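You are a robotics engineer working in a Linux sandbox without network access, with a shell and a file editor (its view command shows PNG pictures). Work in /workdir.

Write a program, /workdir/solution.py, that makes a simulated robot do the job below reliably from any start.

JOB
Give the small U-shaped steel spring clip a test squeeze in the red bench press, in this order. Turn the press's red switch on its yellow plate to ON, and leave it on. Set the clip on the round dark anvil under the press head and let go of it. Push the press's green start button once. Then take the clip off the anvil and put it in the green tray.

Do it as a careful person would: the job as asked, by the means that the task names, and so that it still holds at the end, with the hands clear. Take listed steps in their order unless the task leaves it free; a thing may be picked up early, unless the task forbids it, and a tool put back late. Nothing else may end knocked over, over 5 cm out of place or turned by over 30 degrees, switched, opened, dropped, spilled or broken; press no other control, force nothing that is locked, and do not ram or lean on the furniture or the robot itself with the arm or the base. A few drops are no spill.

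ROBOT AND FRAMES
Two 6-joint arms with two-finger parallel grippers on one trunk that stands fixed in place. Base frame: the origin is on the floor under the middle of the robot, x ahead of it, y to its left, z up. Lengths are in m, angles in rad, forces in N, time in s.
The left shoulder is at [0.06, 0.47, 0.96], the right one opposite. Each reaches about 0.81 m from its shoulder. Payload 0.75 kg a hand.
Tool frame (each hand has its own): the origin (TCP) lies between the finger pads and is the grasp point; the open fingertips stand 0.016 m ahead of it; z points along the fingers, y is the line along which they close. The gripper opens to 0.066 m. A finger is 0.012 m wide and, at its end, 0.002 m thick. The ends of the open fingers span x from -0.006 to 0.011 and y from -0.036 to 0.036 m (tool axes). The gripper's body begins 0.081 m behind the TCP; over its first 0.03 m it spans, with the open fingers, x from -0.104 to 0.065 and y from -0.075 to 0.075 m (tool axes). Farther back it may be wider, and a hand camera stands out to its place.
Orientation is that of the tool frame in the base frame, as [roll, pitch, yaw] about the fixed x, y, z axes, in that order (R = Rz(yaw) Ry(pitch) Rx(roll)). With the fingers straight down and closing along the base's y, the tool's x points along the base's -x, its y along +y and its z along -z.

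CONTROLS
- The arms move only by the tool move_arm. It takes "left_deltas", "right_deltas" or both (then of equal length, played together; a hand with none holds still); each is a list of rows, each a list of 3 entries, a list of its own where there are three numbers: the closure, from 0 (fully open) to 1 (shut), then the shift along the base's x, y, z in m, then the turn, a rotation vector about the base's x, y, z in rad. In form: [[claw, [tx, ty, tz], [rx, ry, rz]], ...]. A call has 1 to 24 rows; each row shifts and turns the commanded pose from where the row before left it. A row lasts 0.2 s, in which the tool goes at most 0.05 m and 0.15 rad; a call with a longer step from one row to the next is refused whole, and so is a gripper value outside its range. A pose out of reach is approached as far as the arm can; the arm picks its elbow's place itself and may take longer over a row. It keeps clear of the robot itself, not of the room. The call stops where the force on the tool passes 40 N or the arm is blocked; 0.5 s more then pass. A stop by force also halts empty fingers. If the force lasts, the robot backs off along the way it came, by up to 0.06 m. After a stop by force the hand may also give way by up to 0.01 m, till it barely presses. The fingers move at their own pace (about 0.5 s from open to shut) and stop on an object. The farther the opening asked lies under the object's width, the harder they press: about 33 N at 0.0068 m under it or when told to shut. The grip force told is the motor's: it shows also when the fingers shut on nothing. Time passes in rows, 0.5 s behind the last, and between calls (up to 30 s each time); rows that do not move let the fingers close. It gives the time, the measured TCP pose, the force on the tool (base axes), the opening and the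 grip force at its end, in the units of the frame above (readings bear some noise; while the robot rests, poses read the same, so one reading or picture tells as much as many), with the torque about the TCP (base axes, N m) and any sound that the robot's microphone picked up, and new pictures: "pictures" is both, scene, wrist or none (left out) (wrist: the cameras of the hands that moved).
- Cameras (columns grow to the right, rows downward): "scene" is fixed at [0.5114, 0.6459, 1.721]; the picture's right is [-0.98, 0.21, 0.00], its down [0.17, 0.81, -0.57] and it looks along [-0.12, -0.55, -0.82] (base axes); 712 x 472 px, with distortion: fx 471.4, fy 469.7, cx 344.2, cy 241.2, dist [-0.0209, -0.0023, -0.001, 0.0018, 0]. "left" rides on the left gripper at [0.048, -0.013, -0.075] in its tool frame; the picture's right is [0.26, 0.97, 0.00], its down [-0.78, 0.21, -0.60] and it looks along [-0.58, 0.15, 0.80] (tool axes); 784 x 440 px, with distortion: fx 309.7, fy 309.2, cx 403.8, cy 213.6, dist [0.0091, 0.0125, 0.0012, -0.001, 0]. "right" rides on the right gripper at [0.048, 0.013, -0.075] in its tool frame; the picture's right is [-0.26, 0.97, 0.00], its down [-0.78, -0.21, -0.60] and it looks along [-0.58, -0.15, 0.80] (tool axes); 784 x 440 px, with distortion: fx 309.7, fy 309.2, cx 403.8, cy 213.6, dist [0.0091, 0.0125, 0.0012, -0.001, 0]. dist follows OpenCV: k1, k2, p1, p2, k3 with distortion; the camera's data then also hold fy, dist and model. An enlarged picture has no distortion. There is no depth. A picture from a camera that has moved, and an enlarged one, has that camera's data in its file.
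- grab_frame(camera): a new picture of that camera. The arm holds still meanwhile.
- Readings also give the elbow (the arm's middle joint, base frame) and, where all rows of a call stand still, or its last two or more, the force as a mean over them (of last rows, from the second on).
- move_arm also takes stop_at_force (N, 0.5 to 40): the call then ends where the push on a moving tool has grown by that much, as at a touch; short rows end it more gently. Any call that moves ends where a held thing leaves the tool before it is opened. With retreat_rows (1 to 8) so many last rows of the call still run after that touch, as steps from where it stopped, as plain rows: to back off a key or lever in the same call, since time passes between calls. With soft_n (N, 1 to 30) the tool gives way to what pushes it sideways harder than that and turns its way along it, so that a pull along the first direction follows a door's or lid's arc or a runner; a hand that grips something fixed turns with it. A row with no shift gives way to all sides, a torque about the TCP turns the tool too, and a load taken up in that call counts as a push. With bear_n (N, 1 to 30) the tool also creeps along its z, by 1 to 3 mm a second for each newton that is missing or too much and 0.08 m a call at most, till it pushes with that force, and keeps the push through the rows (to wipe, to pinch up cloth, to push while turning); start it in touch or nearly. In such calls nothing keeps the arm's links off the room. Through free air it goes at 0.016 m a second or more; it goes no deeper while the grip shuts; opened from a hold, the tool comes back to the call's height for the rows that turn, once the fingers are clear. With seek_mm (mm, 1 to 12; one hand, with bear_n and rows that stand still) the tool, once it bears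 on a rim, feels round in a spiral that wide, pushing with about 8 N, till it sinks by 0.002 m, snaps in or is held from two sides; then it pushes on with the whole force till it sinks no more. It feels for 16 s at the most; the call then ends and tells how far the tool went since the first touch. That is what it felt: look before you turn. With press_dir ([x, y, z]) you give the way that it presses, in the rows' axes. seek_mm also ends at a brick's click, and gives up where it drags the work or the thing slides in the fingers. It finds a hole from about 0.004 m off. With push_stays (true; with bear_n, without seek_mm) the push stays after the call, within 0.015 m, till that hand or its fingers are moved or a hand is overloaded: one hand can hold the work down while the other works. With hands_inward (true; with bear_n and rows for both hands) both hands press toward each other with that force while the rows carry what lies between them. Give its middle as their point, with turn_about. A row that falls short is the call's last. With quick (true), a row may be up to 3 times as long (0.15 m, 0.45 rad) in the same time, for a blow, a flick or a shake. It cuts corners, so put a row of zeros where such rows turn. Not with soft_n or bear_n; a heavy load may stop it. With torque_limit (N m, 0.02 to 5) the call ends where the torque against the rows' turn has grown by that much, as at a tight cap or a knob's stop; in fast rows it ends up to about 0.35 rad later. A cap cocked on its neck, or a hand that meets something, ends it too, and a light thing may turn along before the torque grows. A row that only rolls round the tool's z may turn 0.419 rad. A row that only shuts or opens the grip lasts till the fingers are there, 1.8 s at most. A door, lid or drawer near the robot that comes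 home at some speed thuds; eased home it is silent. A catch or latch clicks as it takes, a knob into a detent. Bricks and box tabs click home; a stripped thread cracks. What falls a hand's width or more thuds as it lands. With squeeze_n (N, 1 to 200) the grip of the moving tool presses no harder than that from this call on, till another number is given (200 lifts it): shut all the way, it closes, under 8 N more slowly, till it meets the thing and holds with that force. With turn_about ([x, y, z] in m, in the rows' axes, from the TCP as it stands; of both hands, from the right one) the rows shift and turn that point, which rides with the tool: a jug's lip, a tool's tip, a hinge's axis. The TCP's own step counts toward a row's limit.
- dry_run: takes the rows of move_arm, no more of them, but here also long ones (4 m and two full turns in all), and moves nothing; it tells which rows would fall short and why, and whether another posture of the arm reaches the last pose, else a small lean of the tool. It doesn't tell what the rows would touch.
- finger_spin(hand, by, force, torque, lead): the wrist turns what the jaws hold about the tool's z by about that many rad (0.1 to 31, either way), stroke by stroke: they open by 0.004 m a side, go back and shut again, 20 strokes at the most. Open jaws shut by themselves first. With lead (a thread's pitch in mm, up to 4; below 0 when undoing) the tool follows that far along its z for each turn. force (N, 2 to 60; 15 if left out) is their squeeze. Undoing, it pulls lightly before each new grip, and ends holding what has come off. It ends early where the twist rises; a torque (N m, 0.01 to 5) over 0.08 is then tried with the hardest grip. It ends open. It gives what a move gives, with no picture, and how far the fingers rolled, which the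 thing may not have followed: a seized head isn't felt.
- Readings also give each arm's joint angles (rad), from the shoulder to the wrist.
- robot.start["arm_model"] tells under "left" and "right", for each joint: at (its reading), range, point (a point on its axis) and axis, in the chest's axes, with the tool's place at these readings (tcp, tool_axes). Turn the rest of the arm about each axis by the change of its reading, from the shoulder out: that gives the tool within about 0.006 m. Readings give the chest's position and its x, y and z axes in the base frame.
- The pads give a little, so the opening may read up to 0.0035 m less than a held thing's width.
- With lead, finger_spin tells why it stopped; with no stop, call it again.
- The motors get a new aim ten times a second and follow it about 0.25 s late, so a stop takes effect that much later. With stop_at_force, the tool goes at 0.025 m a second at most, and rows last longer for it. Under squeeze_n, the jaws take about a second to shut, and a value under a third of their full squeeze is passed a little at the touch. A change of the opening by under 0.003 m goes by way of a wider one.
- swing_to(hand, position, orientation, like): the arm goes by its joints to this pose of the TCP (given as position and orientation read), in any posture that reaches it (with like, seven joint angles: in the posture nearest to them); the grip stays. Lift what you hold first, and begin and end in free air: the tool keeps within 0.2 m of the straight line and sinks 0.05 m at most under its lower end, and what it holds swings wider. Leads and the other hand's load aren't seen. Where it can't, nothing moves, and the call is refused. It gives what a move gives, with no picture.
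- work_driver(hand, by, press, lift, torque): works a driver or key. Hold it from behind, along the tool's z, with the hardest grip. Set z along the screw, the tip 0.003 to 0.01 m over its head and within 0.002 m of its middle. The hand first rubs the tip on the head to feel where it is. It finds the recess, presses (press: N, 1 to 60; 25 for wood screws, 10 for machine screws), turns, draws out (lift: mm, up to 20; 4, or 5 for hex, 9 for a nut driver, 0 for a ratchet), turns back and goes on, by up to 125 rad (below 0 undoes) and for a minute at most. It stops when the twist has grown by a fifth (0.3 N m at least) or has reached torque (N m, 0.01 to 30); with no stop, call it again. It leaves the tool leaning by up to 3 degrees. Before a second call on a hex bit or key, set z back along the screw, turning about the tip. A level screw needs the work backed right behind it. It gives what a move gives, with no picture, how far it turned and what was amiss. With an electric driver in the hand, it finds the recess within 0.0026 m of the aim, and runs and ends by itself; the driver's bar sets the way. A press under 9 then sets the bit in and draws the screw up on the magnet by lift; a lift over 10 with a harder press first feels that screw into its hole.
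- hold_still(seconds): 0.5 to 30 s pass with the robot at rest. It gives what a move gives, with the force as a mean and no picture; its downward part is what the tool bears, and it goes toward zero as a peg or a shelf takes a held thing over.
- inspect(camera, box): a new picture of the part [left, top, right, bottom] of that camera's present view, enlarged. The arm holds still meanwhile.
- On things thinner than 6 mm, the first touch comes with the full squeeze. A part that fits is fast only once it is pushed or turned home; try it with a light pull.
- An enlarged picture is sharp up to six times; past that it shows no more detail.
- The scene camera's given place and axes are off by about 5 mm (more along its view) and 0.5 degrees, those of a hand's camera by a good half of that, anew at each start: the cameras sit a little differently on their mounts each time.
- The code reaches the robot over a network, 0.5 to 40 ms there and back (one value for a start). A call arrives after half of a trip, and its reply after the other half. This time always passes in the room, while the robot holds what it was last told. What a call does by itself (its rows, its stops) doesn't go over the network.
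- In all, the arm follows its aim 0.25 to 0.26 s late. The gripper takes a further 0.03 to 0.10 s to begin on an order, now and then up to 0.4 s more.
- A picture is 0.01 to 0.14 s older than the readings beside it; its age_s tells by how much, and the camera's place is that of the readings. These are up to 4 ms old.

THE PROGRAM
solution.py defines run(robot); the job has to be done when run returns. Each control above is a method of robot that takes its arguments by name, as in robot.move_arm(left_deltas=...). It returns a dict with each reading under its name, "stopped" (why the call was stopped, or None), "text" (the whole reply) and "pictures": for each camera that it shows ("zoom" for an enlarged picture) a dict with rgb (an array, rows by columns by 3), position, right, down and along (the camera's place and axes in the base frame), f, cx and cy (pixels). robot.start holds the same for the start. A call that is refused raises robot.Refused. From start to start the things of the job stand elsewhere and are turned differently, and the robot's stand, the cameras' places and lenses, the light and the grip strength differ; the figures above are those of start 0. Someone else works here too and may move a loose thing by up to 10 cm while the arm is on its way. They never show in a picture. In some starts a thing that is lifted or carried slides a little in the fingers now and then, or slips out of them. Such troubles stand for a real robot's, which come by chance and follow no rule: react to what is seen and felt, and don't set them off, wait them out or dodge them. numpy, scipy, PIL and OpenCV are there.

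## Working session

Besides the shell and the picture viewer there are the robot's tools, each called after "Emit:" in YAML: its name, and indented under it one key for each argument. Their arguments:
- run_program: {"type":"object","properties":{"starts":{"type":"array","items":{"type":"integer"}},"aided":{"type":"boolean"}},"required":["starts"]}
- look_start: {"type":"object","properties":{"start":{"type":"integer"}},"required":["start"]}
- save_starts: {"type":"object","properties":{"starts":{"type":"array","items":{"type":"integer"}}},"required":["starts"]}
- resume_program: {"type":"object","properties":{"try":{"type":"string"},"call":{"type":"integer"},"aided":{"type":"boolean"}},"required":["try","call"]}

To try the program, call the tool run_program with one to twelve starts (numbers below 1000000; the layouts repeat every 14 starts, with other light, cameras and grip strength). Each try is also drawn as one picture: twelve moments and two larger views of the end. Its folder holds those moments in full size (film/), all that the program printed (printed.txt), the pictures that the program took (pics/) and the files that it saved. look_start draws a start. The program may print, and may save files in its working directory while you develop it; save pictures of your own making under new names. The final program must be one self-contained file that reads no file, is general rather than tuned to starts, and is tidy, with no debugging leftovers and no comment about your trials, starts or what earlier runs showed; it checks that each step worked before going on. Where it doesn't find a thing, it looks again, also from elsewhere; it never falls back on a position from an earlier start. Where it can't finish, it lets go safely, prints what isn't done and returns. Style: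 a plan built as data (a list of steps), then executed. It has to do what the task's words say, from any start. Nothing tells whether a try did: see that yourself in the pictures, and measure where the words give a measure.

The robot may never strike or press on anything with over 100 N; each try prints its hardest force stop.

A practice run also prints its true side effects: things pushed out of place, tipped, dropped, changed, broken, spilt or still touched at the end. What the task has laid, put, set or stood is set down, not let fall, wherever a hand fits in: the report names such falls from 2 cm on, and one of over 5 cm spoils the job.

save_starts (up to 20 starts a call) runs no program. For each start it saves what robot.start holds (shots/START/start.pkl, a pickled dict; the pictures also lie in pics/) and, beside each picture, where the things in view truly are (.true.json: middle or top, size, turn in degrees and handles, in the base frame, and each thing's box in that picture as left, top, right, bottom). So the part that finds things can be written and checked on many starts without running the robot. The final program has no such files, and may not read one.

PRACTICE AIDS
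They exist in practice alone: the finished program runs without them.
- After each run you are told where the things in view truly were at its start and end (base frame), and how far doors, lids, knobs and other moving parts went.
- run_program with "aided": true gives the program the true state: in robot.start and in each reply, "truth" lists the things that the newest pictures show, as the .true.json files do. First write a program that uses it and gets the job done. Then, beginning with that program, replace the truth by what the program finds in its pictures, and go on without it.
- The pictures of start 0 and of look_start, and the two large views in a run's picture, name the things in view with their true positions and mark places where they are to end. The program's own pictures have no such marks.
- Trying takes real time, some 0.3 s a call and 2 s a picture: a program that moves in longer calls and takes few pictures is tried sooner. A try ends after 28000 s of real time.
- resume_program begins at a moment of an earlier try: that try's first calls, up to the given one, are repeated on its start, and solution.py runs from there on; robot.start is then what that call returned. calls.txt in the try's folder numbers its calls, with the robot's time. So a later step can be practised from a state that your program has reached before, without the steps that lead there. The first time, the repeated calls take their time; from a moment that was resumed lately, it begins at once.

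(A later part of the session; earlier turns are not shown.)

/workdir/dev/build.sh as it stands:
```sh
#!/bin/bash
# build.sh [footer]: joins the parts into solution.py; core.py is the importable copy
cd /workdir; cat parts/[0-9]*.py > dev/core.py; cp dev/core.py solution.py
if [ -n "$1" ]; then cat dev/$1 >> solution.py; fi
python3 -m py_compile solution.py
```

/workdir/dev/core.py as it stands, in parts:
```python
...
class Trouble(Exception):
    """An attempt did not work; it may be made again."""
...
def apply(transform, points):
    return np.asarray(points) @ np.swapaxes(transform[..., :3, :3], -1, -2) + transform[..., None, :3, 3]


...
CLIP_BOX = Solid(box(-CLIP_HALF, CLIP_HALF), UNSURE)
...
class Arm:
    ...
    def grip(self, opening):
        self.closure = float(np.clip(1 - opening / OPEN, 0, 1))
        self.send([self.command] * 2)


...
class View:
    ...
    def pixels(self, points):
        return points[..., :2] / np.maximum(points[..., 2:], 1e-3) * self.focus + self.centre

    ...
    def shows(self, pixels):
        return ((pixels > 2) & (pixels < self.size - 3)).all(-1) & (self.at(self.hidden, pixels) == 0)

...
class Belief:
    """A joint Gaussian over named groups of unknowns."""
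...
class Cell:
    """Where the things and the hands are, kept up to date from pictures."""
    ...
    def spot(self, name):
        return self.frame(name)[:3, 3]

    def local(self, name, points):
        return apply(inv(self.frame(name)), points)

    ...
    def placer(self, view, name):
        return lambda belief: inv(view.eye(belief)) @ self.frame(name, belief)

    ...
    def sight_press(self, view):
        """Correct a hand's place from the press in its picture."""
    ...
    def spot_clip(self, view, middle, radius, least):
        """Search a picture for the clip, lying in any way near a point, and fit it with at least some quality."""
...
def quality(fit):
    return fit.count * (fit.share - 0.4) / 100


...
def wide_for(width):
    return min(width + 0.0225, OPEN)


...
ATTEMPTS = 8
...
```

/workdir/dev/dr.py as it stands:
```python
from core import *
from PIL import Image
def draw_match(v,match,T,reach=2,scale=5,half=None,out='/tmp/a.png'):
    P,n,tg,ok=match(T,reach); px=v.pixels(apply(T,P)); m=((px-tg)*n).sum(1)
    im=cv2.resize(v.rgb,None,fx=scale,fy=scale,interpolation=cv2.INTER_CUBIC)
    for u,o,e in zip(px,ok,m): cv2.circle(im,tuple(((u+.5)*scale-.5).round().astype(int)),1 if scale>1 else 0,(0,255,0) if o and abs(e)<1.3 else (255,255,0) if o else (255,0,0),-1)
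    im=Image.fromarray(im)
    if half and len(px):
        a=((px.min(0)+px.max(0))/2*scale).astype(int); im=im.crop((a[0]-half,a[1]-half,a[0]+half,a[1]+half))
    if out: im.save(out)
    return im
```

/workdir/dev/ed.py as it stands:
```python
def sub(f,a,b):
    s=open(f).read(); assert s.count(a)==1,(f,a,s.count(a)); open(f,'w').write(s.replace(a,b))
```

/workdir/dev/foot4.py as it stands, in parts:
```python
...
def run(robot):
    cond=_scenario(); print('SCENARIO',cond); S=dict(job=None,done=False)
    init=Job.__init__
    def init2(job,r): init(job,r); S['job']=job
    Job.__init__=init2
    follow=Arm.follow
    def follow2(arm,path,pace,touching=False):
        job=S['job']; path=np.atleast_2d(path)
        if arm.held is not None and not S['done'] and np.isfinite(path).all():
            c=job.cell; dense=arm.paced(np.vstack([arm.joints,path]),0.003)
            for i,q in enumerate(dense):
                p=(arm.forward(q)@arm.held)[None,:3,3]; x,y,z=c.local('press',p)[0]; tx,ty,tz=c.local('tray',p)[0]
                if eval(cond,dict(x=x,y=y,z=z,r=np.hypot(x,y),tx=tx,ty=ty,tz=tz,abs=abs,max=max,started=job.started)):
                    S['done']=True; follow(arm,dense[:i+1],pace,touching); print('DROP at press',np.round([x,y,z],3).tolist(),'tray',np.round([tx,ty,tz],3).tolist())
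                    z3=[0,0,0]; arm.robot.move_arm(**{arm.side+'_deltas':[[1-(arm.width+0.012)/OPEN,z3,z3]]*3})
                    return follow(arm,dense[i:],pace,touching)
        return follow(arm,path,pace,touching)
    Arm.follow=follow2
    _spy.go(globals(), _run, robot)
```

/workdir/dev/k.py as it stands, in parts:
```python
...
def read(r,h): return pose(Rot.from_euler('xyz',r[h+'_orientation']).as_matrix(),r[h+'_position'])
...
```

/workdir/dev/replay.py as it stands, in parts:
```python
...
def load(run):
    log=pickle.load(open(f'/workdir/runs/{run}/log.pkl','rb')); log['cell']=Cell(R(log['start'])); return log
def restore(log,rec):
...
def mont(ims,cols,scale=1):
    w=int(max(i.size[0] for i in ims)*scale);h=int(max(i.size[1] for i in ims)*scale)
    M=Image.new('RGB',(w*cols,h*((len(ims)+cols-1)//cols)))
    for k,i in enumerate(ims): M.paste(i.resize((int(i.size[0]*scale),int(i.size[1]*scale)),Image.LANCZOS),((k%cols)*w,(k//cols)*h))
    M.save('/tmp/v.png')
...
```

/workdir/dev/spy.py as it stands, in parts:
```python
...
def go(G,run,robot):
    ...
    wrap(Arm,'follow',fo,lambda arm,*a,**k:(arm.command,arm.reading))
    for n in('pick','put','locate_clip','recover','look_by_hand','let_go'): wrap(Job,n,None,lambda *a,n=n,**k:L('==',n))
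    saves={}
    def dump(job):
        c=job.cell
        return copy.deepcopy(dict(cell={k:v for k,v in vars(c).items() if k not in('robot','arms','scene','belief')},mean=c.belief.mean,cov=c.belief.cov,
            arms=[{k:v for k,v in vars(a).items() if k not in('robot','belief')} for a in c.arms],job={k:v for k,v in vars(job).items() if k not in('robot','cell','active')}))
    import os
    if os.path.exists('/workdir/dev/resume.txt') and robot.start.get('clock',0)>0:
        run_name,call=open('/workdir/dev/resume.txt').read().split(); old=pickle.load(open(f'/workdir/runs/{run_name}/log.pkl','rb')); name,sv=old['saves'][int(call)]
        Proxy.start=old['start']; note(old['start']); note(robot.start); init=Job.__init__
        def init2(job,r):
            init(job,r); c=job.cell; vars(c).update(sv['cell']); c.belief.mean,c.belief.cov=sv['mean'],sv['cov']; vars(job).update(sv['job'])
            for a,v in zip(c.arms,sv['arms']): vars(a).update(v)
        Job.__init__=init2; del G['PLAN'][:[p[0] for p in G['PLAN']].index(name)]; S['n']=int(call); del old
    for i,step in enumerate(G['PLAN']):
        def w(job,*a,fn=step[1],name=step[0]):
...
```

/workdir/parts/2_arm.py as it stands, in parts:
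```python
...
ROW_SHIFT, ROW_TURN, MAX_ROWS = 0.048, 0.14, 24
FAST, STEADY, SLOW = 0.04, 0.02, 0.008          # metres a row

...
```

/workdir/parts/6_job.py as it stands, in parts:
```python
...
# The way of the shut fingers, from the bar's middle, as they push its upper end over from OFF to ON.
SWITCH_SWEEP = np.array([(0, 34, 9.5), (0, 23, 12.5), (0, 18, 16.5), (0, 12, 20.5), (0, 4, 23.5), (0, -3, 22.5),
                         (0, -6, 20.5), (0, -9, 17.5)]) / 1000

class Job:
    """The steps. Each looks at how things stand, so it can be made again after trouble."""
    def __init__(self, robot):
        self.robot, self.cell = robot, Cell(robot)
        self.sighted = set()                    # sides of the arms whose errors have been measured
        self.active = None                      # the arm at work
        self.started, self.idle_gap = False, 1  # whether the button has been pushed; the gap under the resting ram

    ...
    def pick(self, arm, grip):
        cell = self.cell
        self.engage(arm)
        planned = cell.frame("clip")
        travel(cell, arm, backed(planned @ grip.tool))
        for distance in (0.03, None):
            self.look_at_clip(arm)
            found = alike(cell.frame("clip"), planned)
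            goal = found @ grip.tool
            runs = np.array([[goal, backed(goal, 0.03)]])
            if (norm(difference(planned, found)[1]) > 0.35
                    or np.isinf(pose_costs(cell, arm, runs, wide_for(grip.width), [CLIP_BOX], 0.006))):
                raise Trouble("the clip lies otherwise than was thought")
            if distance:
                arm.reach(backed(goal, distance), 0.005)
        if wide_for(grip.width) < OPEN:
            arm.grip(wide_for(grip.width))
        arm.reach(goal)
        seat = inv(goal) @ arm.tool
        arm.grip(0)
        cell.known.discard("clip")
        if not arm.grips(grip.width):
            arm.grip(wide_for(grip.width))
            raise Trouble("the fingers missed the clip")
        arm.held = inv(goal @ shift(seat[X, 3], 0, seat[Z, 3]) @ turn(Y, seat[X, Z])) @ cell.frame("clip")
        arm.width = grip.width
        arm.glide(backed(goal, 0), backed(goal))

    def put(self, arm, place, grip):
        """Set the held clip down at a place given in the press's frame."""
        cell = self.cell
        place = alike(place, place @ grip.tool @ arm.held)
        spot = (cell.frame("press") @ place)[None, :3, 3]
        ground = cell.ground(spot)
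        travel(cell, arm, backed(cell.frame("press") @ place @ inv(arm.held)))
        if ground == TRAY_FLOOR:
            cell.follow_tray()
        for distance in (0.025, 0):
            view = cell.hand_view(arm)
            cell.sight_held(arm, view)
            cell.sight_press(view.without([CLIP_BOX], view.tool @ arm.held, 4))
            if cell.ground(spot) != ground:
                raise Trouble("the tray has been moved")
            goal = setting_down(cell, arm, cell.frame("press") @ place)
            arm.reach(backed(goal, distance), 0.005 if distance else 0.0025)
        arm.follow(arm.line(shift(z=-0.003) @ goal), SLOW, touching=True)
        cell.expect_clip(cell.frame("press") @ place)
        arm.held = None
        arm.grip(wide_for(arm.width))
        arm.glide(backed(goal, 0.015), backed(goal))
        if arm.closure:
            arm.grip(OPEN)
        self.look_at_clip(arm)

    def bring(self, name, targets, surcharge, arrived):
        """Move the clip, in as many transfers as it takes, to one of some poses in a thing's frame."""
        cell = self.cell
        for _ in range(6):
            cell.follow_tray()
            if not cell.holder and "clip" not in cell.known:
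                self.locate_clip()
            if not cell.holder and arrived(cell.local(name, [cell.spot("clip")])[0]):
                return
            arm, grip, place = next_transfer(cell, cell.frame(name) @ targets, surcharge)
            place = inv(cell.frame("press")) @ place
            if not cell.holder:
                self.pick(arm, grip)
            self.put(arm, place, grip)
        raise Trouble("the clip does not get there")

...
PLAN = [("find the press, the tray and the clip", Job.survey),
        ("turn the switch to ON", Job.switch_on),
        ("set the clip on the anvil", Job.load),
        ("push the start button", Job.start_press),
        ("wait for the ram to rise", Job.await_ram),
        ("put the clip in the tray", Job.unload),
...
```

```bash
cd /workdir; cat dev/t25.py; python3 dev/t25.py runs/02[0-3]_start* 2>&1 | cut -c1-200
```

```text
import sys,re,glob,numpy as np
for run in sys.argv[1:]:
    txt=open(run+'/log.txt').read()
    for blk in re.split(r'switch #\d+ ',txt)[1:]:
        blk=blk.split('===== set')[0]
        rows=re.findall(r"touch err \[.*?\] \[(.*?)\] \{.*?switch': ([-\d.]+)",blk)
        if rows: print(run[5:].ljust(12),'click' if 'click' in blk else '-----',' | '.join('%2.0f %3.0f %2.0f %2.0f°'%(*map(float,r[0].split()),float(r[1])) for r in rows))
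020_start34  click  1   0 -0  0° |  1  -3  4  0° |  2  -1  1 35° |  2  -0  1 60° |  0  -2  0 90°
020_start35  click  1  -0 -0  0° |  2  -2 -1 15° |  3  -2 -2 37° |  4  -4 -1 55° |  4  -6 -3 75° |  3  -7 -5 90°
020_start36  click  1  -1  2  0° |  2  -4  7  1° |  2  -2  4 37° |  2  -2  5 60° | -0  -3  2 90°
020_start37  click  1  -1 -3  0° |  1  -4 -2  1° |  2  -5 -5 22° |  3  -6 -7 46° |  4  -8 -8 62° |  4  -8 -6 90°
020_start38  click  0   1  1  0° |  1  -2  1  8° |  1  -3  1 25° |  1  -3  0 50° |  1  -5 -2 67° |  1  -6 -4 77° |  0  -8 -8 90°
020_start39  click  1  -1 -1  0° |  2  -3 -0  3° |  3  -4 -2 24° |  4  -4 -4 49° |  4  -7 -6 64° |  4  -8 -7 76° |  3 -10 -8 90°
021_start40  click  1  -0  0  0° |  2  -1 -1 16° |  3  -2 -1 35° |  4  -3 -1 57° |  4  -5 -2 79° |  3  -6 -5 90°
021_start41  click  2  -1 -3  0° |  3  -3 -2  0° |  4  -4 -5 23° |  5  -4 -7 46° |  5  -6 -9 66° |  5  -8 -9 74° |  5 -10 -9 90°
021_start42  click  1   0  0  0° |  1  -4  3  5° |  2  -4  2 28° |  2  -5  2 50° |  3  -6 -0 72° |  3  -5 -3 90°
021_start43  click  0  -1  0  0° |  0  -4  4  1° |  0  -2  1 34° |  0  -1  1 60° | -0  -3 -1 90°
021_start44  click  1  -1 -3  0° |  2  -4 -2  1° |  4  -4 -5 24° |  6  -6 -7 46° |  6  -6 -8 65° |  5  -6 -7 90°
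021_start45  click -0  -0  1  0° |  0  -2  2  1° |  1  -4  0 20° |  2  -3 -2 48° |  3  -5 -4 66° |  3  -7 -6 73° |  4 -10 -9 74°
022_start46  click  0  -1 -2  0° |  1  -2 -3 10° |  2  -2 -4 31° |  2  -4 -5 52° |  3  -5 -7 75° |  3  -6 -7 90°
022_start47  ----- -0  -1 -1  0° |  2  -4  1  2° |  3  -4 -1 24° |  3  -6 -2 47° |  3  -7 -5 61° |  2 -11 -6 63° |  2 -14 -6 63°
022_start47  click -1   0  1 73° | -0  -1  2 73° | -1   1  1 73° | -1  -1  1 73° |  1  -5 -2 80° |  2  -6 -5 90°
022_start48  click -2  -0  2  0° | -2  -4  5  6° | -2  -2  3 36° | -2  -3  4 55° | -2  -4  3 85° | -2  -6  1 90°
022_start49  click  0   0 -1  0° |  1  -2 -1  1° |  2  -3 -3 20° |  3  -4 -4 43° |  4  -4 -8 66° |  4  -5 -6 82° |  3  -8 -9 90°
022_start50  click  0   0  2  0° |  0  -4  7  1° | -0  -3  5 34° | -1  -2  5 58° | -2  -4  3 86° | -3  -6  1 90°
022_start51  click  1  -0 -1  0° |  2  -2  0  1° |  3  -3 -2 23° |  5  -2 -3 49° |  5  -5 -6 62° |  4  -5 -6 90°
023_start52  click -0  -2 -0  1° | -0  -3 -2 20° |  0  -2 -2 42° |  1  -4 -1 61° |  2  -7 -3 81° |  2  -8 -6 90°
023_start53  click  0   0 -2  0° |  2  -3 -1  2° |  3  -3 -4 26° |  4  -4 -5 50° |  4  -6 -7 65° |  3  -6 -7 84° |  2  -9 -9 90°
023_start54  -----  0   1 -0  0° |  2  -1 -0 11° |  3  -1 -1 32° |  4  -1 -1 55° |  5  -6 -2 62° |  4  -9 -4 66° |  4 -12 -7 66°
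023_start54  click  3   2  4 85° |  2   2  4 85° |  3   1  4 85° |  2   2  3 85° |  3  -2  1 90°
023_start55  click  0  -2  1  0° |  1  -4  1 11° |  2  -3 -0 36° |  3  -3  0 59° |  4  -6 -2 83° |  3  -7 -5 90°
023_start61  -----  1   1 -1  0° |  2  -2 -0  2° |  4  -4 -1 19° |  5  -6 -3 40° |  5  -6 -6 59° |  5 -10 -7 61° |  6 -13 -8 61°
023_start61  click  1   0  1 73° |  2   1  1 73° |  1   2  1 73° |  1   0  1 73° |  2  -4 -2 78° |  3  -5 -5 90°
023_start63  ----- -0   0 -2  0° |  1  -1 -2  2° |  2  -3 -3 18° |  3  -4 -5 41° |  3  -5 -5 62° |  3  -8 -6 63° |  3 -11 -8 64°
023_start63  -----  1  -1 -0 75° |  2  -0 -0 75° |  2   0 -2 75° |  2   1 -1 75° |  3  -4 -4 76° |  3  -7 -5 76° |  4 -11 -7 76°
023_start63  click  1   1  0 80° |  2   2 -0 80° |  2  -0 -2 80° |  1  -0 -3 80° |  3  -1 -4 88° |  3  -4 -6 90°
```

```bash
cd /workdir; awk '/turn the switch/{f=1} /set the clip on/{f=0} f' runs/023_start63/log.txt | cut -c1-210 | head -75
```

```text
  34 c7     8.6 ===== turn the switch to ON
  34 c7     8.6 travel right (0.30,-0.26,1.09) h15 d60 q[ 52 -25 113 -19  68  40]
  40 c8    16.5      move_arm r 8 claw 0.00 w 66.1 F [0.3 0.6 6.7] 
  40 c8    16.5   settled [ 2.7 -1.7  3.9] [ 0.6 -0.1 -0.3]
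  43 c9    16.5 press #6 True ['0.97/398'] moved [-2.7 -9.1 -5.3] [ 2.3  4.6 -2.6] dq [-2.4 -0.1  0.2  5.1  1.  -0.2] lens [2.3 2.7 1.1] t0.5
  43 c9    16.5 travel right (0.32,-0.11,0.96) h-10 d45 q[ 72  15 101 -50  67 -76]
  50 c10   20.8      move_arm r 13 claw 0.00 w 66.1 F [-4.3 -9.9 -4.9] 
  55 c11   24.0      move_arm r 13 claw 0.00 w 66.1 F [ -3.2 -13.   -1.1] 
  55 c11   24.0   settled [-0.6 -1.8  2.3] [ 0.5 -1.7  0.1]
  57 c12   24.0 press #7 True ['0.95/133'] moved [-3.4  3.4  5.4] [ 1.1 -0.8  0.7] dq [-1.3 -0.6  0.3  4.4  0.8  1. ] lens [2.3 2.7 1. ] t0.1
  57 c12   24.0 switch #7 -44 true 0.0
  59 c13   25.6      move_arm r 2 claw 1.00 w 0.0 F [ -2.4 -12.7  -0.5] 
  64 c14   28.8      move_arm r 13 claw 1.00 w 0.0 F [-1.2  0.6  5.2] 
  65 c15   29.8      move_arm r 2 claw 1.00 w 0.0 F [ -5.5 -10.2   2.1] 
  67 c16   30.5      move_arm r 1 claw 1.00 w 0.0 F [1.5 2.6 4.9] 
  67 c16   30.5   settled [ 0.8 -0.1  1.1] [ 0.1 -0.   0. ]
  69 c17   31.5      move_arm r 2 claw 1.00 w 0.0 F [ 5.  14.5 -4.2] 
  69 c17   31.5    touch err [ 0.1  0.2  0.2 -0.4 -0.2  0.2] [-0.4  0.4 -2.1] {'er switch': 0.0, 'rt button': -0.0, 'ivet snap': 0.0}
  70 c18   32.2      move_arm r 1 claw 1.00 w 0.0 F [ 5.6 17.2 -5.4] 
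  70 c18   32.2    touch err [-0.1  0.4 -0.1 -0.1  0.2  0.1] [ 0.8 -0.6 -1.6] {'er switch': 2.0, 'rt button': -0.0, 'ivet snap': 0.0}
  73 c19   33.2      move_arm r 2 claw 1.00 w 0.0 F [ 3.6 16.3 -4.2] 
  73 c19   33.2    touch err [-0.3  0.4  0.  -0.2  0.2  0.3] [ 2.3 -2.7 -2.9] {'er switch': 18.2, 'rt button': -0.0, 'ivet snap': 0.0}
  75 c20   34.1      move_arm r 2 claw 1.00 w 0.0 F [ 2.7 16.1 -2. ] 
  75 c20   34.1    touch err [-0.5  0.7  0.2 -0.5 -0.   0.4] [ 3.2 -3.9 -5.3] {'er switch': 40.6, 'rt button': -0.0, 'ivet snap': 0.0}
  77 c21   35.3      move_arm r 3 claw 1.00 w 0.0 F [ 1.4 11.8  2.3] 
  77 c21   35.3    touch err [-0.5  0.7  0.1 -0.1  0.3  0.5] [ 2.9 -4.7 -5.2] {'er switch': 62.5, 'rt button': -0.0, 'ivet snap': 0.0}
  80 c22   36.2      move_arm r 2 claw 1.00 w 0.0 F [ 0.5 10.8  9.2] 
  80 c22   36.2    touch err [-0.8  0.6  0.4  0.1  0.3  0.4] [ 3.2 -7.7 -6.1] {'er switch': 63.0, 'rt button': -0.0, 'ivet snap': 0.0}
  82 c23   37.4      move_arm r 3 claw 1.00 w 0.0 F [-0.6 15.9  9.4] 
  82 c23   37.4    touch err [-1.   0.7  0.3  0.8  0.7  0.4] [  3.3 -10.7  -7.9] {'er switch': 63.8, 'rt button': -0.0, 'ivet snap': 0.0}
  85 c24   39.0      move_arm r 5 claw 1.00 w 0.0 F [ 1.8  0.7 -8.5] 
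  87 c25   40.3      move_arm r 2 claw 0.00 w 65.8 F [ 0.1  0.3 -6.5] 
  89 c26   40.3 press #8 True ['0.92/220'] moved [0.  0.3 0.4] [-0.  -0.2  0.1] dq [-1.2 -0.6  0.2  4.3  0.8  1.1] lens [2.2 2.9 0.4] t0.2
  89 c26   40.3 switch #8 30 true 75.4
  91 c27   42.1      move_arm r 2 claw 1.00 w 0.1 F [ 2.5  8.8 -3.9] 
  97 c28   46.2      move_arm r 18 claw 1.00 w 0.1 F [-2.6 -3.4  3.5] 
  99 c29   47.2      move_arm r 2 claw 1.00 w 0.1 F [-0.7 -0.6 -7.7] 
 101 c30   48.1      move_arm r 2 claw 1.00 w 0.1 F [ 5.9 12.7 -4.8] 
 102 c31   48.9      move_arm r 1 claw 1.00 w 0.1 F [ -4.6 -13.    0.9] 
 102 c31   48.9   settled [ 0.3  0.1 -1.1] [ 0.1 -0.1  0.1]
 104 c32   49.9      move_arm r 2 claw 1.00 w 0.1 F [ 4.3 14.2 -3.5] 
 104 c32   49.9    touch err [-0.2 -0.1  0.3 -0.4 -0.2  0.6] [ 1.1 -1.4 -0.2] {'er switch': 75.4, 'rt button': -0.0, 'ivet snap': 0.0}
 106 c33   50.8      move_arm r 2 claw 1.00 w 0.1 F [ 5.2 14.3 -3.5] 
 106 c33   50.8    touch err [-0.2  0.2 -0.2 -0.3 -0.   0.2] [ 1.9 -0.  -0.5] {'er switch': 75.4, 'rt button': -0.0, 'ivet snap': 0.0}
 107 c34   51.8      move_arm r 2 claw 1.00 w 0.1 F [ 4.6 14.6 -3.1] 
 107 c34   51.8    touch err [-0.1  0.4 -0.2 -0.4 -0.1  0.2] [ 1.9  0.5 -1.5] {'er switch': 75.4, 'rt button': -0.0, 'ivet snap': 0.0}
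 109 c35   52.7      move_arm r 2 claw 1.00 w 0.1 F [ 5.2 13.3 -3. ] 
 109 c35   52.7    touch err [-0.1  0.4 -0.3 -0.3  0.1  0.2] [ 1.5  0.6 -1.4] {'er switch': 75.4, 'rt button': -0.0, 'ivet snap': 0.0}
 111 c36   53.7      move_arm r 2 claw 1.00 w 0.1 F [ 4.8 15.  -2.5] 
 111 c36   53.7    touch err [-0.5  0.5  0.1 -0.1  0.   0.4] [ 2.8 -3.5 -3.8] {'er switch': 75.6, 'rt button': -0.0, 'ivet snap': 0.0}
 114 c37   54.8      move_arm r 2 claw 1.00 w 0.1 F [-0.1  8.3 11.5] 
 114 c37   54.8    touch err [-0.9  0.3  0.3  0.6  0.1  0.1] [ 3.3 -7.3 -4.8] {'er switch': 75.7, 'rt button': -0.0, 'ivet snap': 0.0}
 116 c38   56.0      move_arm r 3 claw 1.00 w 0.1 F [-2.7 11.7 13.1] 
 116 c38   56.0    touch err [-1.1  0.4  0.6  0.6  0.4  0.5] [  3.7 -10.9  -6.8] {'er switch': 75.7, 'rt button': -0.0, 'ivet snap': 0.0}
 119 c39   57.5      move_arm r 5 claw 1.00 w 0.1 F [ 1.2 -0.9 -8.7] 
 121 c40   58.9      move_arm r 2 claw 0.00 w 66.3 F [ 1.5  0.4 -7.1] 
 124 c41   58.9 press #9 True ['0.90/220'] moved [ 0.   0.2 -0.6] [-0.  0.  0.] dq [-1.2 -0.5  0.2  4.3  0.8  1.1] lens [2.2 2.7 1.3] t0.2
 124 c41   58.9 switch #9 34 true 80.1
 124 c41   58.9 PRINT Trouble, trying to turn the switch to ON: the switch is not seen at ON.
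 124 c41   58.9 == recover
 124 c41   58.9 ===== turn the switch to ON
 124 c41   58.9 travel right (0.32,-0.11,0.97) h-10 d45 q[ 72  15 100 -49  67 103]
 133 c42   64.2      move_arm r 15 claw 0.00 w 66.3 F [ -3.1 -10.   -1.4] 
 138 c43   67.6      move_arm r 14 claw 0.00 w 66.3 F [ -1.8 -11.4  -1.2] 
 140 c44   68.6      move_arm r 2 claw 0.00 w 66.3 F [ 1.1 -0.1 -7.4] 
 140 c44   68.6   settled [-0.5  0.2 -4.9] [-0.8  0.8  0.1]
 142 c45   68.6 press #10 True ['0.88/398'] moved [-0.5  1.  -1.8] [-0.2  0.1 -0. ] dq [-1.1 -0.2  0.   4.3  0.9  1.1] lens [2.2 2.7 1.3] t0.1
 142 c45   68.6 switch #10 36 true 80.1
 144 c46   70.3      move_arm r 2 claw 1.00 w 0.1 F [ 0.4  0.6 -6.6] 
 149 c47   73.3      move_arm r 12 claw 1.00 w 0.1 F [-0.8  3.3  4.9] 
 151 c48   74.0      move_arm r 1 claw 1.00 w 0.1 F [-2.7 -2.  -4.8] 
 153 c49   74.8      move_arm r 1 claw 1.00 w 0.1 F [ 5.9 14.2 -3.5] 
 153 c49   74.8   settled [0.7 0.4 1.2] [ 0.  -0.2  0. ]
 154 c50   75.8      move_arm r 2 claw 1.00 w 0.1 F [ 5.2 14.1 -3.3] 
 154 c50   75.8    touch err [-0.1  0.1 -0.3  0.1 -0.1 -0.5] [0.7 1.3 0.2] {'er switch': 80.1, 'rt button': -0.0, 'ivet snap': 0.0}
```

```bash
cd /workdir; cat > /tmp/e.py <<'EOF'
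import sys; sys.path.insert(0,'/workdir/dev')
from ed import sub
sub('parts/6_job.py','''(0, 34, 9.5), (0, 23, 12.5), (0, 18, 16.5), (0, 12, 20.5), (0, 4, 23.5), (0, -3, 22.5),
                         (0, -6, 20.5), (0, -9, 17.5)]''','''(0, 34, 9.5), (0, 23, 12.5), (0, 18, 16), (0, 12, 19.5), (0, 4, 22), (0, -3, 22.5),
                         (0, -8, 22.5), (0, -12, 22.5), (0, -16, 21)]''')
sub('parts/6_job.py','''        self.started, self.idle_gap = False, 1 ''','''        self.set_down = False                   # whether the clip last left the fingers on purpose
        self.started, self.idle_gap = False, 1 ''')
sub('parts/6_job.py','''        arm.width = grip.width
        arm.glide''','''        arm.width, self.set_down = grip.width, False
        arm.glide''')
sub('parts/6_job.py','''        arm.held = None
        arm.grip(wide_for(arm.width))
''','''        arm.held, self.set_down = None, True
        arm.grip(wide_for(arm.width))
''')
sub('parts/6_job.py','''            if not cell.holder and arrived(''','''            if self.set_down and arrived(''')
EOF
python3 /tmp/e.py; cat > dev/foot5.py <<'EOF'


# ==== development footer: the switch step only
import sys as _sys
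_sys.path.insert(0, "/workdir/dev")
import spy as _spy
_run = run
def run(robot):
    del PLAN[2:]; Job.locate_clip=lambda job:None
    _spy.go(globals(), _run, robot)
EOF
bash dev/build.sh foot5.py
```

```text
(no output)
```

Emit:
run_program:
  starts: [47,54,61,63,41,50]
  aided: true

```text
start 47: the program ran to its end; ended at 33 s after 22 calls; force stops 0; side effects: none; picture: runs/024_start47/film.png
truly, at the start (base frame, m): rivet press power switch middle [0.497, -0.155, 0.9], turned to 0.0 degrees (shut 0.0, open 90.0); u-shaped spacer middle [0.531, 0.148, 0.881], turned -107.0 degrees; rivet anvil top [0.61, -0.22, 0.96], turned -90.0 degrees; rivet press start button middle [0.503, -0.225, 0.893], slid to -0.0 (shut 0.0, open 0.004); kit tray top [0.77, 0.347, 0.864], turned -114.0 degrees; rivet snap middle [0.61, -0.22, 1.101], slid to 0.0 (shut 0.0, open 0.054)
truly, at the end (base frame, m): rivet press power switch middle [0.497, -0.155, 0.9], turned to 90.0 degrees (shut 0.0, open 90.0); u-shaped spacer middle [0.531, 0.148, 0.881], turned -107.0 degrees; rivet anvil top [0.61, -0.22, 0.96], turned -90.0 degrees; rivet press start button middle [0.503, -0.225, 0.893], slid to -0.0 (shut 0.0, open 0.004); kit tray top [0.77, 0.347, 0.864], turned -114.0 degrees; rivet snap middle [0.61, -0.22, 1.101], slid to 0.0 (shut 0.0, open 0.054); hinge leaves drawer middle [0.588, -0.15, 0.701], slid to 0.0 (shut 0.0, open 0.368)
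truly, parts that move: rivet press power switch turns from 0 (shut) to 90 (open) degrees: 0 at the start, 0 to 90 on the way, 90 at the end; rivet press start button slides from 0 (shut) to 4 (open) mm: -0 at the start, -0 to -0 on the way, -0 at the end; rivet snap slides from 0 (shut) to 54 (open) mm: 0 at the start, 0 to 0 on the way, 0 at the end; hinge leaves drawer slides from 0 (shut) to 368 (open) mm: 0 at the start, 0 to 0 on the way, 0 at the end; u bolts drawer slides from 0 (shut) to 368 (open) mm: 0 at the start, 0 to 0 on the way, 0 at the end
Done.

start 54: the program ran to its end; ended at 32 s after 24 calls; force stops 0; side effects: none; picture: runs/024_start54/film.png
truly, at the start (base frame, m): rivet press power switch middle [0.397, -0.155, 0.9], turned to 0.0 degrees (shut 0.0, open 90.0); u-shaped spacer middle [0.508, -0.041, 0.881], turned -50.0 degrees; rivet anvil top [0.51, -0.22, 0.96], turned -90.0 degrees; rivet press start button middle [0.403, -0.225, 0.893], slid to -0.0 (shut 0.0, open 0.004); kit tray top [0.544, 0.201, 0.864], turned 51.0 degrees; rivet snap middle [0.51, -0.22, 1.101], slid to 0.0 (shut 0.0, open 0.054)
truly, at the end (base frame, m): rivet press power switch middle [0.397, -0.155, 0.9], turned to 90.0 degrees (shut 0.0, open 90.0); u-shaped spacer middle [0.508, -0.041, 0.881], turned -50.0 degrees; rivet anvil top [0.51, -0.22, 0.96], turned -90.0 degrees; rivet press start button middle [0.403, -0.225, 0.893], slid to -0.0 (shut 0.0, open 0.004); kit tray top [0.544, 0.201, 0.864], turned 51.0 degrees; rivet snap middle [0.51, -0.22, 1.101], slid to 0.0 (shut 0.0, open 0.054); hinge leaves drawer middle [0.488, -0.15, 0.701], slid to 0.0 (shut 0.0, open 0.368); kit tray middle [0.544, 0.201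, 0.895], turned 51.0 degrees
truly, parts that move: rivet press power switch turns from 0 (shut) to 90 (open) degrees: 0 at the start, 0 to 90 on the way, 90 at the end; rivet press start button slides from 0 (shut) to 4 (open) mm: -0 at the start, -0 to -0 on the way, -0 at the end; rivet snap slides from 0 (shut) to 54 (open) mm: 0 at the start, 0 to 0 on the way, 0 at the end; hinge leaves drawer slides from 0 (shut) to 368 (open) mm: 0 at the start, 0 to 0 on the way, 0 at the end; u bolts drawer slides from 0 (shut) to 368 (open) mm: 0 at the start, 0 to 0 on the way, 0 at the end
Done.

start 61: the program ran to its end; ended at 32 s after 22 calls; force stops 0; side effects: none; picture: runs/024_start61/film.png
truly, at the start (base frame, m): rivet press power switch middle [0.497, -0.155, 0.9], turned to 0.0 degrees (shut 0.0, open 90.0); u-shaped spacer middle [0.531, 0.148, 0.881], turned -107.0 degrees; rivet anvil top [0.61, -0.22, 0.96], turned -90.0 degrees; rivet press start button middle [0.503, -0.225, 0.893], slid to -0.0 (shut 0.0, open 0.004); kit tray top [0.77, 0.347, 0.864], turned -114.0 degrees; rivet snap middle [0.61, -0.22, 1.101], slid to 0.0 (shut 0.0, open 0.054)
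truly, at the end (base frame, m): rivet press power switch middle [0.497, -0.155, 0.9], turned to 90.0 degrees (shut 0.0, open 90.0); u-shaped spacer middle [0.531, 0.148, 0.881], turned -107.0 degrees; rivet anvil top [0.61, -0.22, 0.96], turned -90.0 degrees; rivet press start button middle [0.503, -0.225, 0.893], slid to -0.0 (shut 0.0, open 0.004); kit tray top [0.77, 0.347, 0.864], turned -114.0 degrees; rivet snap middle [0.61, -0.22, 1.101], slid to 0.0 (shut 0.0, open 0.054); hinge leaves drawer middle [0.588, -0.15, 0.701], slid to 0.0 (shut 0.0, open 0.368)
truly, parts that move: rivet press power switch turns from 0 (shut) to 90 (open) degrees: 0 at the start, 0 to 90 on the way, 90 at the end; rivet press start button slides from 0 (shut) to 4 (open) mm: -0 at the start, -0 to -0 on the way, -0 at the end; rivet snap slides from 0 (shut) to 54 (open) mm: 0 at the start, 0 to 0 on the way, 0 at the end; hinge leaves drawer slides from 0 (shut) to 368 (open) mm: 0 at the start, 0 to 0 on the way, 0 at the end; u bolts drawer slides from 0 (shut) to 368 (open) mm: 0 at the start, 0 to 0 on the way, 0 at the end
Done.

start 63: the program ran to its end; ended at 39 s after 26 calls; force stops 0; side effects: none; picture: runs/024_start63/film.png
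truly, at the start (base frame, m): rivet press power switch middle [0.397, -0.155, 0.9], turned to 0.0 degrees (shut 0.0, open 90.0); u-shaped spacer middle [0.561, -0.056, 0.881], turned 70.0 degrees; rivet anvil top [0.51, -0.22, 0.96], turned -90.0 degrees; rivet press start button middle [0.403, -0.225, 0.893], slid to -0.0 (shut 0.0, open 0.004); kit tray top [0.631, 0.297, 0.864], turned 175.0 degrees; rivet snap middle [0.51, -0.22, 1.101], slid to 0.0 (shut 0.0, open 0.054)
truly, at the end (base frame, m): rivet press power switch middle [0.397, -0.155, 0.9], turned to 90.0 degrees (shut 0.0, open 90.0); u-shaped spacer middle [0.561, -0.056, 0.881], turned 70.0 degrees; rivet anvil top [0.51, -0.22, 0.96], turned -90.0 degrees; rivet press start button middle [0.403, -0.225, 0.893], slid to -0.0 (shut 0.0, open 0.004); kit tray top [0.631, 0.297, 0.864], turned 175.0 degrees; rivet snap middle [0.51, -0.22, 1.101], slid to 0.0 (shut 0.0, open 0.054); hinge leaves drawer middle [0.488, -0.15, 0.701], slid to 0.0 (shut 0.0, open 0.368)
truly, parts that move: rivet press power switch turns from 0 (shut) to 90 (open) degrees: 0 at the start, 0 to 90 on the way, 90 at the end; rivet press start button slides from 0 (shut) to 4 (open) mm: -0 at the start, -0 to -0 on the way, -0 at the end; rivet snap slides from 0 (shut) to 54 (open) mm: 0 at the start, 0 to 0 on the way, 0 at the end; hinge leaves drawer slides from 0 (shut) to 368 (open) mm: 0 at the start, 0 to 0 on the way, 0 at the end; u bolts drawer slides from 0 (shut) to 368 (open) mm: 0 at the start, 0 to 0 on the way, 0 at the end
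Done.

start 41: the program ran to its end; ended at 35 s after 25 calls; force stops 0; side effects: none; picture: runs/024_start41/film.png
truly, at the start (base frame, m): rivet press power switch middle [0.397, -0.055, 0.9], turned to 0.0 degrees (shut 0.0, open 90.0); u-shaped spacer middle [0.362, 0.175, 0.881], turned -116.0 degrees; rivet anvil top [0.51, -0.12, 0.96], turned -90.0 degrees; rivet press start button middle [0.403, -0.125, 0.893], slid to -0.0 (shut 0.0, open 0.004); kit tray top [0.64, 0.369, 0.864], turned 97.0 degrees; rivet snap middle [0.51, -0.12, 1.101], slid to 0.0 (shut 0.0, open 0.054)
truly, at the end (base frame, m): rivet press power switch middle [0.397, -0.055, 0.9], turned to 90.0 degrees (shut 0.0, open 90.0); u-shaped spacer middle [0.362, 0.175, 0.881], turned -116.0 degrees; rivet anvil top [0.51, -0.12, 0.96], turned -90.0 degrees; rivet press start button middle [0.403, -0.125, 0.893], slid to -0.0 (shut 0.0, open 0.004); kit tray top [0.64, 0.369, 0.864], turned 97.0 degrees; rivet snap middle [0.51, -0.12, 1.101], slid to 0.0 (shut 0.0, open 0.054); hinge leaves drawer middle [0.488, -0.05, 0.701], slid to 0.0 (shut 0.0, open 0.368)
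truly, parts that move: rivet press power switch turns from 0 (shut) to 90 (open) degrees: 0 at the start, 0 to 90 on the way, 90 at the end; rivet press start button slides from 0 (shut) to 4 (open) mm: -0 at the start, -0 to -0 on the way, -0 at the end; rivet snap slides from 0 (shut) to 54 (open) mm: 0 at the start, 0 to 0 on the way, 0 at the end; hinge leaves drawer slides from 0 (shut) to 368 (open) mm: 0 at the start, 0 to 0 on the way, 0 at the end; u bolts drawer slides from 0 (shut) to 368 (open) mm: 0 at the start, 0 to 0 on the way, 0 at the end
Done.

start 50: the program ran to its end; ended at 29 s after 19 calls; force stops 0; side effects: none; picture: runs/024_start50/film.png
truly, at the start (base frame, m): rivet press power switch middle [0.447, -0.005, 0.9], turned to 0.0 degrees (shut 0.0, open 90.0); u-shaped spacer middle [0.46, 0.218, 0.881], turned -1.0 degrees; rivet anvil top [0.56, -0.07, 0.96], turned -90.0 degrees; rivet press start button middle [0.453, -0.075, 0.893], slid to -0.0 (shut 0.0, open 0.004); kit tray top [0.604, 0.487, 0.864], turned -116.0 degrees; rivet snap middle [0.56, -0.07, 1.101], slid to 0.0 (shut 0.0, open 0.054)
truly, at the end (base frame, m): rivet press power switch middle [0.447, -0.005, 0.9], turned to 90.0 degrees (shut 0.0, open 90.0); u-shaped spacer middle [0.46, 0.218, 0.881], turned -1.0 degrees; rivet anvil top [0.56, -0.07, 0.96], turned -90.0 degrees; rivet press start button middle [0.453, -0.075, 0.893], slid to -0.0 (shut 0.0, open 0.004); kit tray top [0.604, 0.487, 0.864], turned -116.0 degrees; rivet snap middle [0.56, -0.07, 1.101], slid to 0.0 (shut 0.0, open 0.054); hinge leaves drawer middle [0.538, 0.0, 0.701], slid to 0.0 (shut 0.0, open 0.368)
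truly, parts that move: rivet press power switch turns from 0 (shut) to 90 (open) degrees: 0 at the start, 0 to 90 on the way, 90 at the end; rivet press start button slides from 0 (shut) to 4 (open) mm: -0 at the start, -0 to -0 on the way, -0 at the end; rivet snap slides from 0 (shut) to 54 (open) mm: 0 at the start, 0 to 0 on the way, 0 at the end; hinge leaves drawer slides from 0 (shut) to 368 (open) mm: 0 at the start, 0 to 0 on the way, 0 at the end; u bolts drawer slides from 0 (shut) to 368 (open) mm: 0 at the start, 0 to 0 on the way, 0 at the end
Done.
```

```bash
cd /workdir; python3 dev/t25.py runs/024_start* 2>&1 | cut -c1-200
```

```text
024_start41  click  1   1 -4  0° |  2  -2 -5  4° |  3  -3 -8 25° |  4  -4 -9 48° |  5  -4 -9 72° |  4  -7 -7 90°
024_start47  click  2   1 -2  0° |  3  -3 -1  6° |  5  -4 -3 25° |  6  -4 -5 50° |  6  -9 -2 60° |  7  -9 -4 90°
024_start50  click  1  -0  0  0° |  2  -4  4  1° |  2  -1 -0 37° |  2  -1 -0 64° |  1  -3 -1 90°
024_start54  click -0   1  0  0° | -0  -1  0  8° | -0  -2 -1 27° |  0  -2 -2 52° |  1  -4 -3 75° |  2  -5 -5 90°
024_start61  click  1   1  0  0° |  3  -3  2  4° |  4  -3  0 27° |  3  -4 -0 50° |  4  -5 -2 73° |  4  -7 -4 90°
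024_start63  click -0  -1 -5  0° | -1   0 -6  0° |  0  -4 -6  2° |  1  -5 -11 30° |  2 -11 -10 33° |  3 -14 -11 39° |  4 -10 -11 66° |  3 -10 -9 90°
```

```bash
cd /workdir; cat > dev/t28.py <<'EOF'
# is the clip seen from before the button?
from replay import *
ims=[]
for run in sys.argv[1:]:
    log=load(run); txt=open(f'/workdir/runs/{run}/log.txt').read()
    import re
    no=int(re.findall(r'press #(\d+)',txt.split('ram gap')[0])[-1])
    rec=[r for r in log['recs'] if r['no']==no][0]
    c,v,arm=restore(log,rec); c.sight_press(v); fs=[]
    ad=c.belief.adopt; c.belief.adopt=lambda f:(fs.append(f),ad(f))
    Belief.__deepcopy__=lambda s,m:(lambda o:(vars(o).update(slots=s.slots,mean=s.mean.copy(),cov=s.cov.copy()),o)[1])(object.__new__(Belief))
    px=v.pixels(apply(c.placer(v,'clip')(c.belief),CLIP_BOX.points))
    ok=c.spot_clip(v,c.spot('clip'),.024,.1); del c.belief.adopt
    print(run,no,rec['side'],ok,'shows %.2f'%v.shows(px).mean(),'%.2f %.2f'%(fs[-1].share,quality(fs[-1])) if ok else '',c.rest,c.local('press',[c.spot('clip')])[0]*1e3,flush=True)
    ims.append(Image.fromarray(v.rgb))
mont(ims[:6],3,.6)
EOF
cd dev; python3 t28.py $(cd ../runs; ls -d 023* 022* 021* 020*)
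```

```text
020_start34 21 right True shows 1.00 0.74 0.46 0 [ 0.  -8.3 21. ]
020_start35 35 right True shows 1.00 0.71 0.53 0 [-6.   0.2 21. ]
020_start36 23 right True shows 1.00 0.71 0.53 0 [-17.    0.3  21. ]
020_start37 35 right True shows 1.00 0.69 0.50 0 [-2.9  1.4 21. ]
020_start38 33 right True shows 1.00 0.66 0.45 0 [-0.7  2.  21. ]
020_start39 23 right True shows 1.00 0.72 0.54 0 [-18.2   1.1  21. ]
021_start40 23 right True shows 1.00 0.68 0.46 0 [-7.   0.3 21. ]
021_start41 23 right True shows 1.00 0.66 0.44 0 [-12.   -1.2  21. ]
021_start42 23 right True shows 1.00 0.74 0.58 0 [-15.6   1.   21. ]
021_start43 16 left True shows 1.00 0.56 0.27 0 [-7.  -1.2 21. ]
021_start44 16 right True shows 1.00 0.63 0.39 0 [-9.1 -0.9 21. ]
021_start45 17 right True shows 1.00 0.63 0.33 0 [-4.1 -8.1 21. ]
022_start46 30 right True shows 1.00 0.69 0.50 0 [-14.3  -0.1  21. ]
022_start47 35 right True shows 1.00 0.67 0.46 0 [-31.9   4.5  21. ]
022_start48 51 right True shows 1.00 0.55 0.27 0 [-7.6  0.1 21. ]
022_start49 23 right True shows 1.00 0.63 0.42 0 [-8.2 -0.1 21. ]
022_start50 23 right True shows 1.00 0.67 0.46 0 [-4.6  0.  21. ]
022_start51 23 right True shows 1.00 0.64 0.43 0 [-2.3  1.8 21. ]
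023_start52 29 right True shows 1.00 0.69 0.50 0 [-17.3  -0.1  21. ]
023_start53 23 right True shows 1.00 0.69 0.49 0 [-4.6  0.4 21. ]
023_start54 24 right True shows 1.00 0.68 0.50 0 [-11.2   0.2  21. ]
023_start55 41 right True shows 1.00 0.59 0.37 0 [ 3.6 -0.9 21. ]
023_start61 34 right True shows 1.00 0.61 0.40 0 [-16.7  -0.8  21. ]
023_start63 26 right True shows 1.00 0.66 0.46 0 [-7.5 -0.4 21. ]
```

View /tmp/v.png

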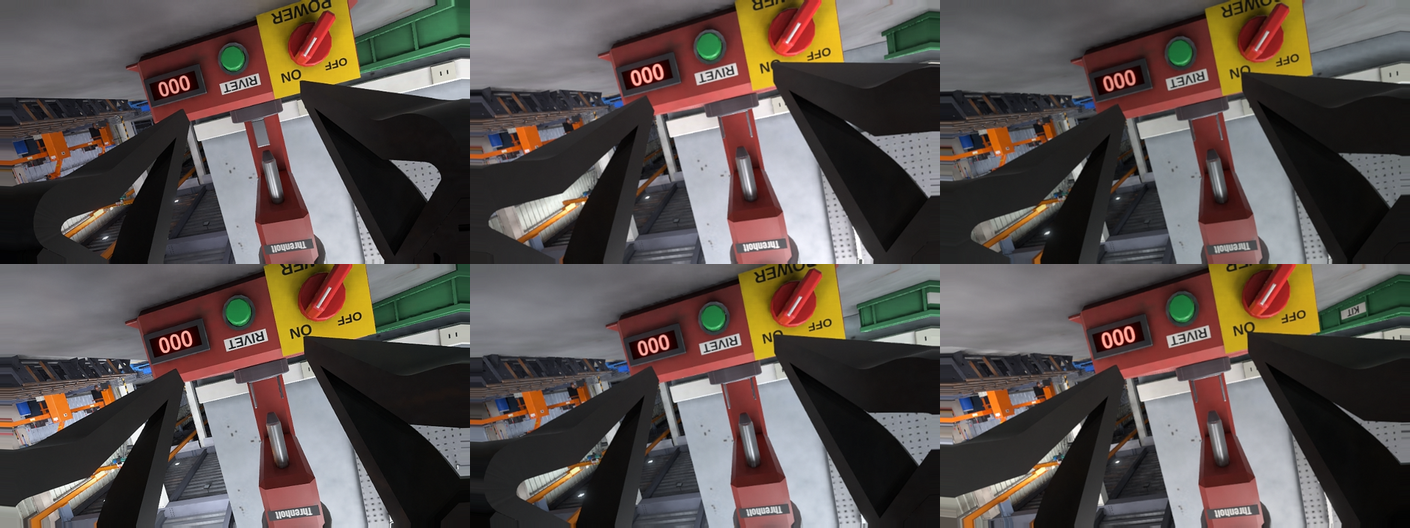

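```bash
cd /workdir; sed -i 's/^FAST, STEADY, SLOW = 0.04, 0.02, 0.008 /FAST, STEADY, SLOW = 0.04, 0.025, 0.008/' parts/2_arm.py; grep -n "^FAST" parts/2_arm.py; python3 - <<'EOF'
s=open('/workdir/dev/foot4.py').read()
s=s.replace('''    init=Job.__init__
''','''    global ATTEMPTS, setting_down
    if cond=='BLIND':
        cond='False'; ATTEMPTS=2; sc=Cell.spot_clip
        def sc2(c,v,m,r,least): return sc(c,v,m,r,least if S['job'].active is None else 9)
        Cell.spot_clip=sc2
    if cond=='STUCK':
        cond='False'; ATTEMPTS=2; sd=setting_down
        def setting_down(c,arm,place):
            if place[2,3]>c.bench+0.09: raise Trouble('made-up trouble')
            return sd(c,arm,place)
    init=Job.__init__
''')
open('/workdir/dev/foot4.py','w').write(s)
EOF
cat > dev/queue.txt <<'EOF'
BLIND
STUCK
started and abs(tx)<0.09 and abs(ty)<0.05
False
False
False
EOF
bash dev/build.sh foot4.py
```

```text
8:FAST, STEADY, SLOW = 0.04, 0.025, 0.008         # metres a row
```

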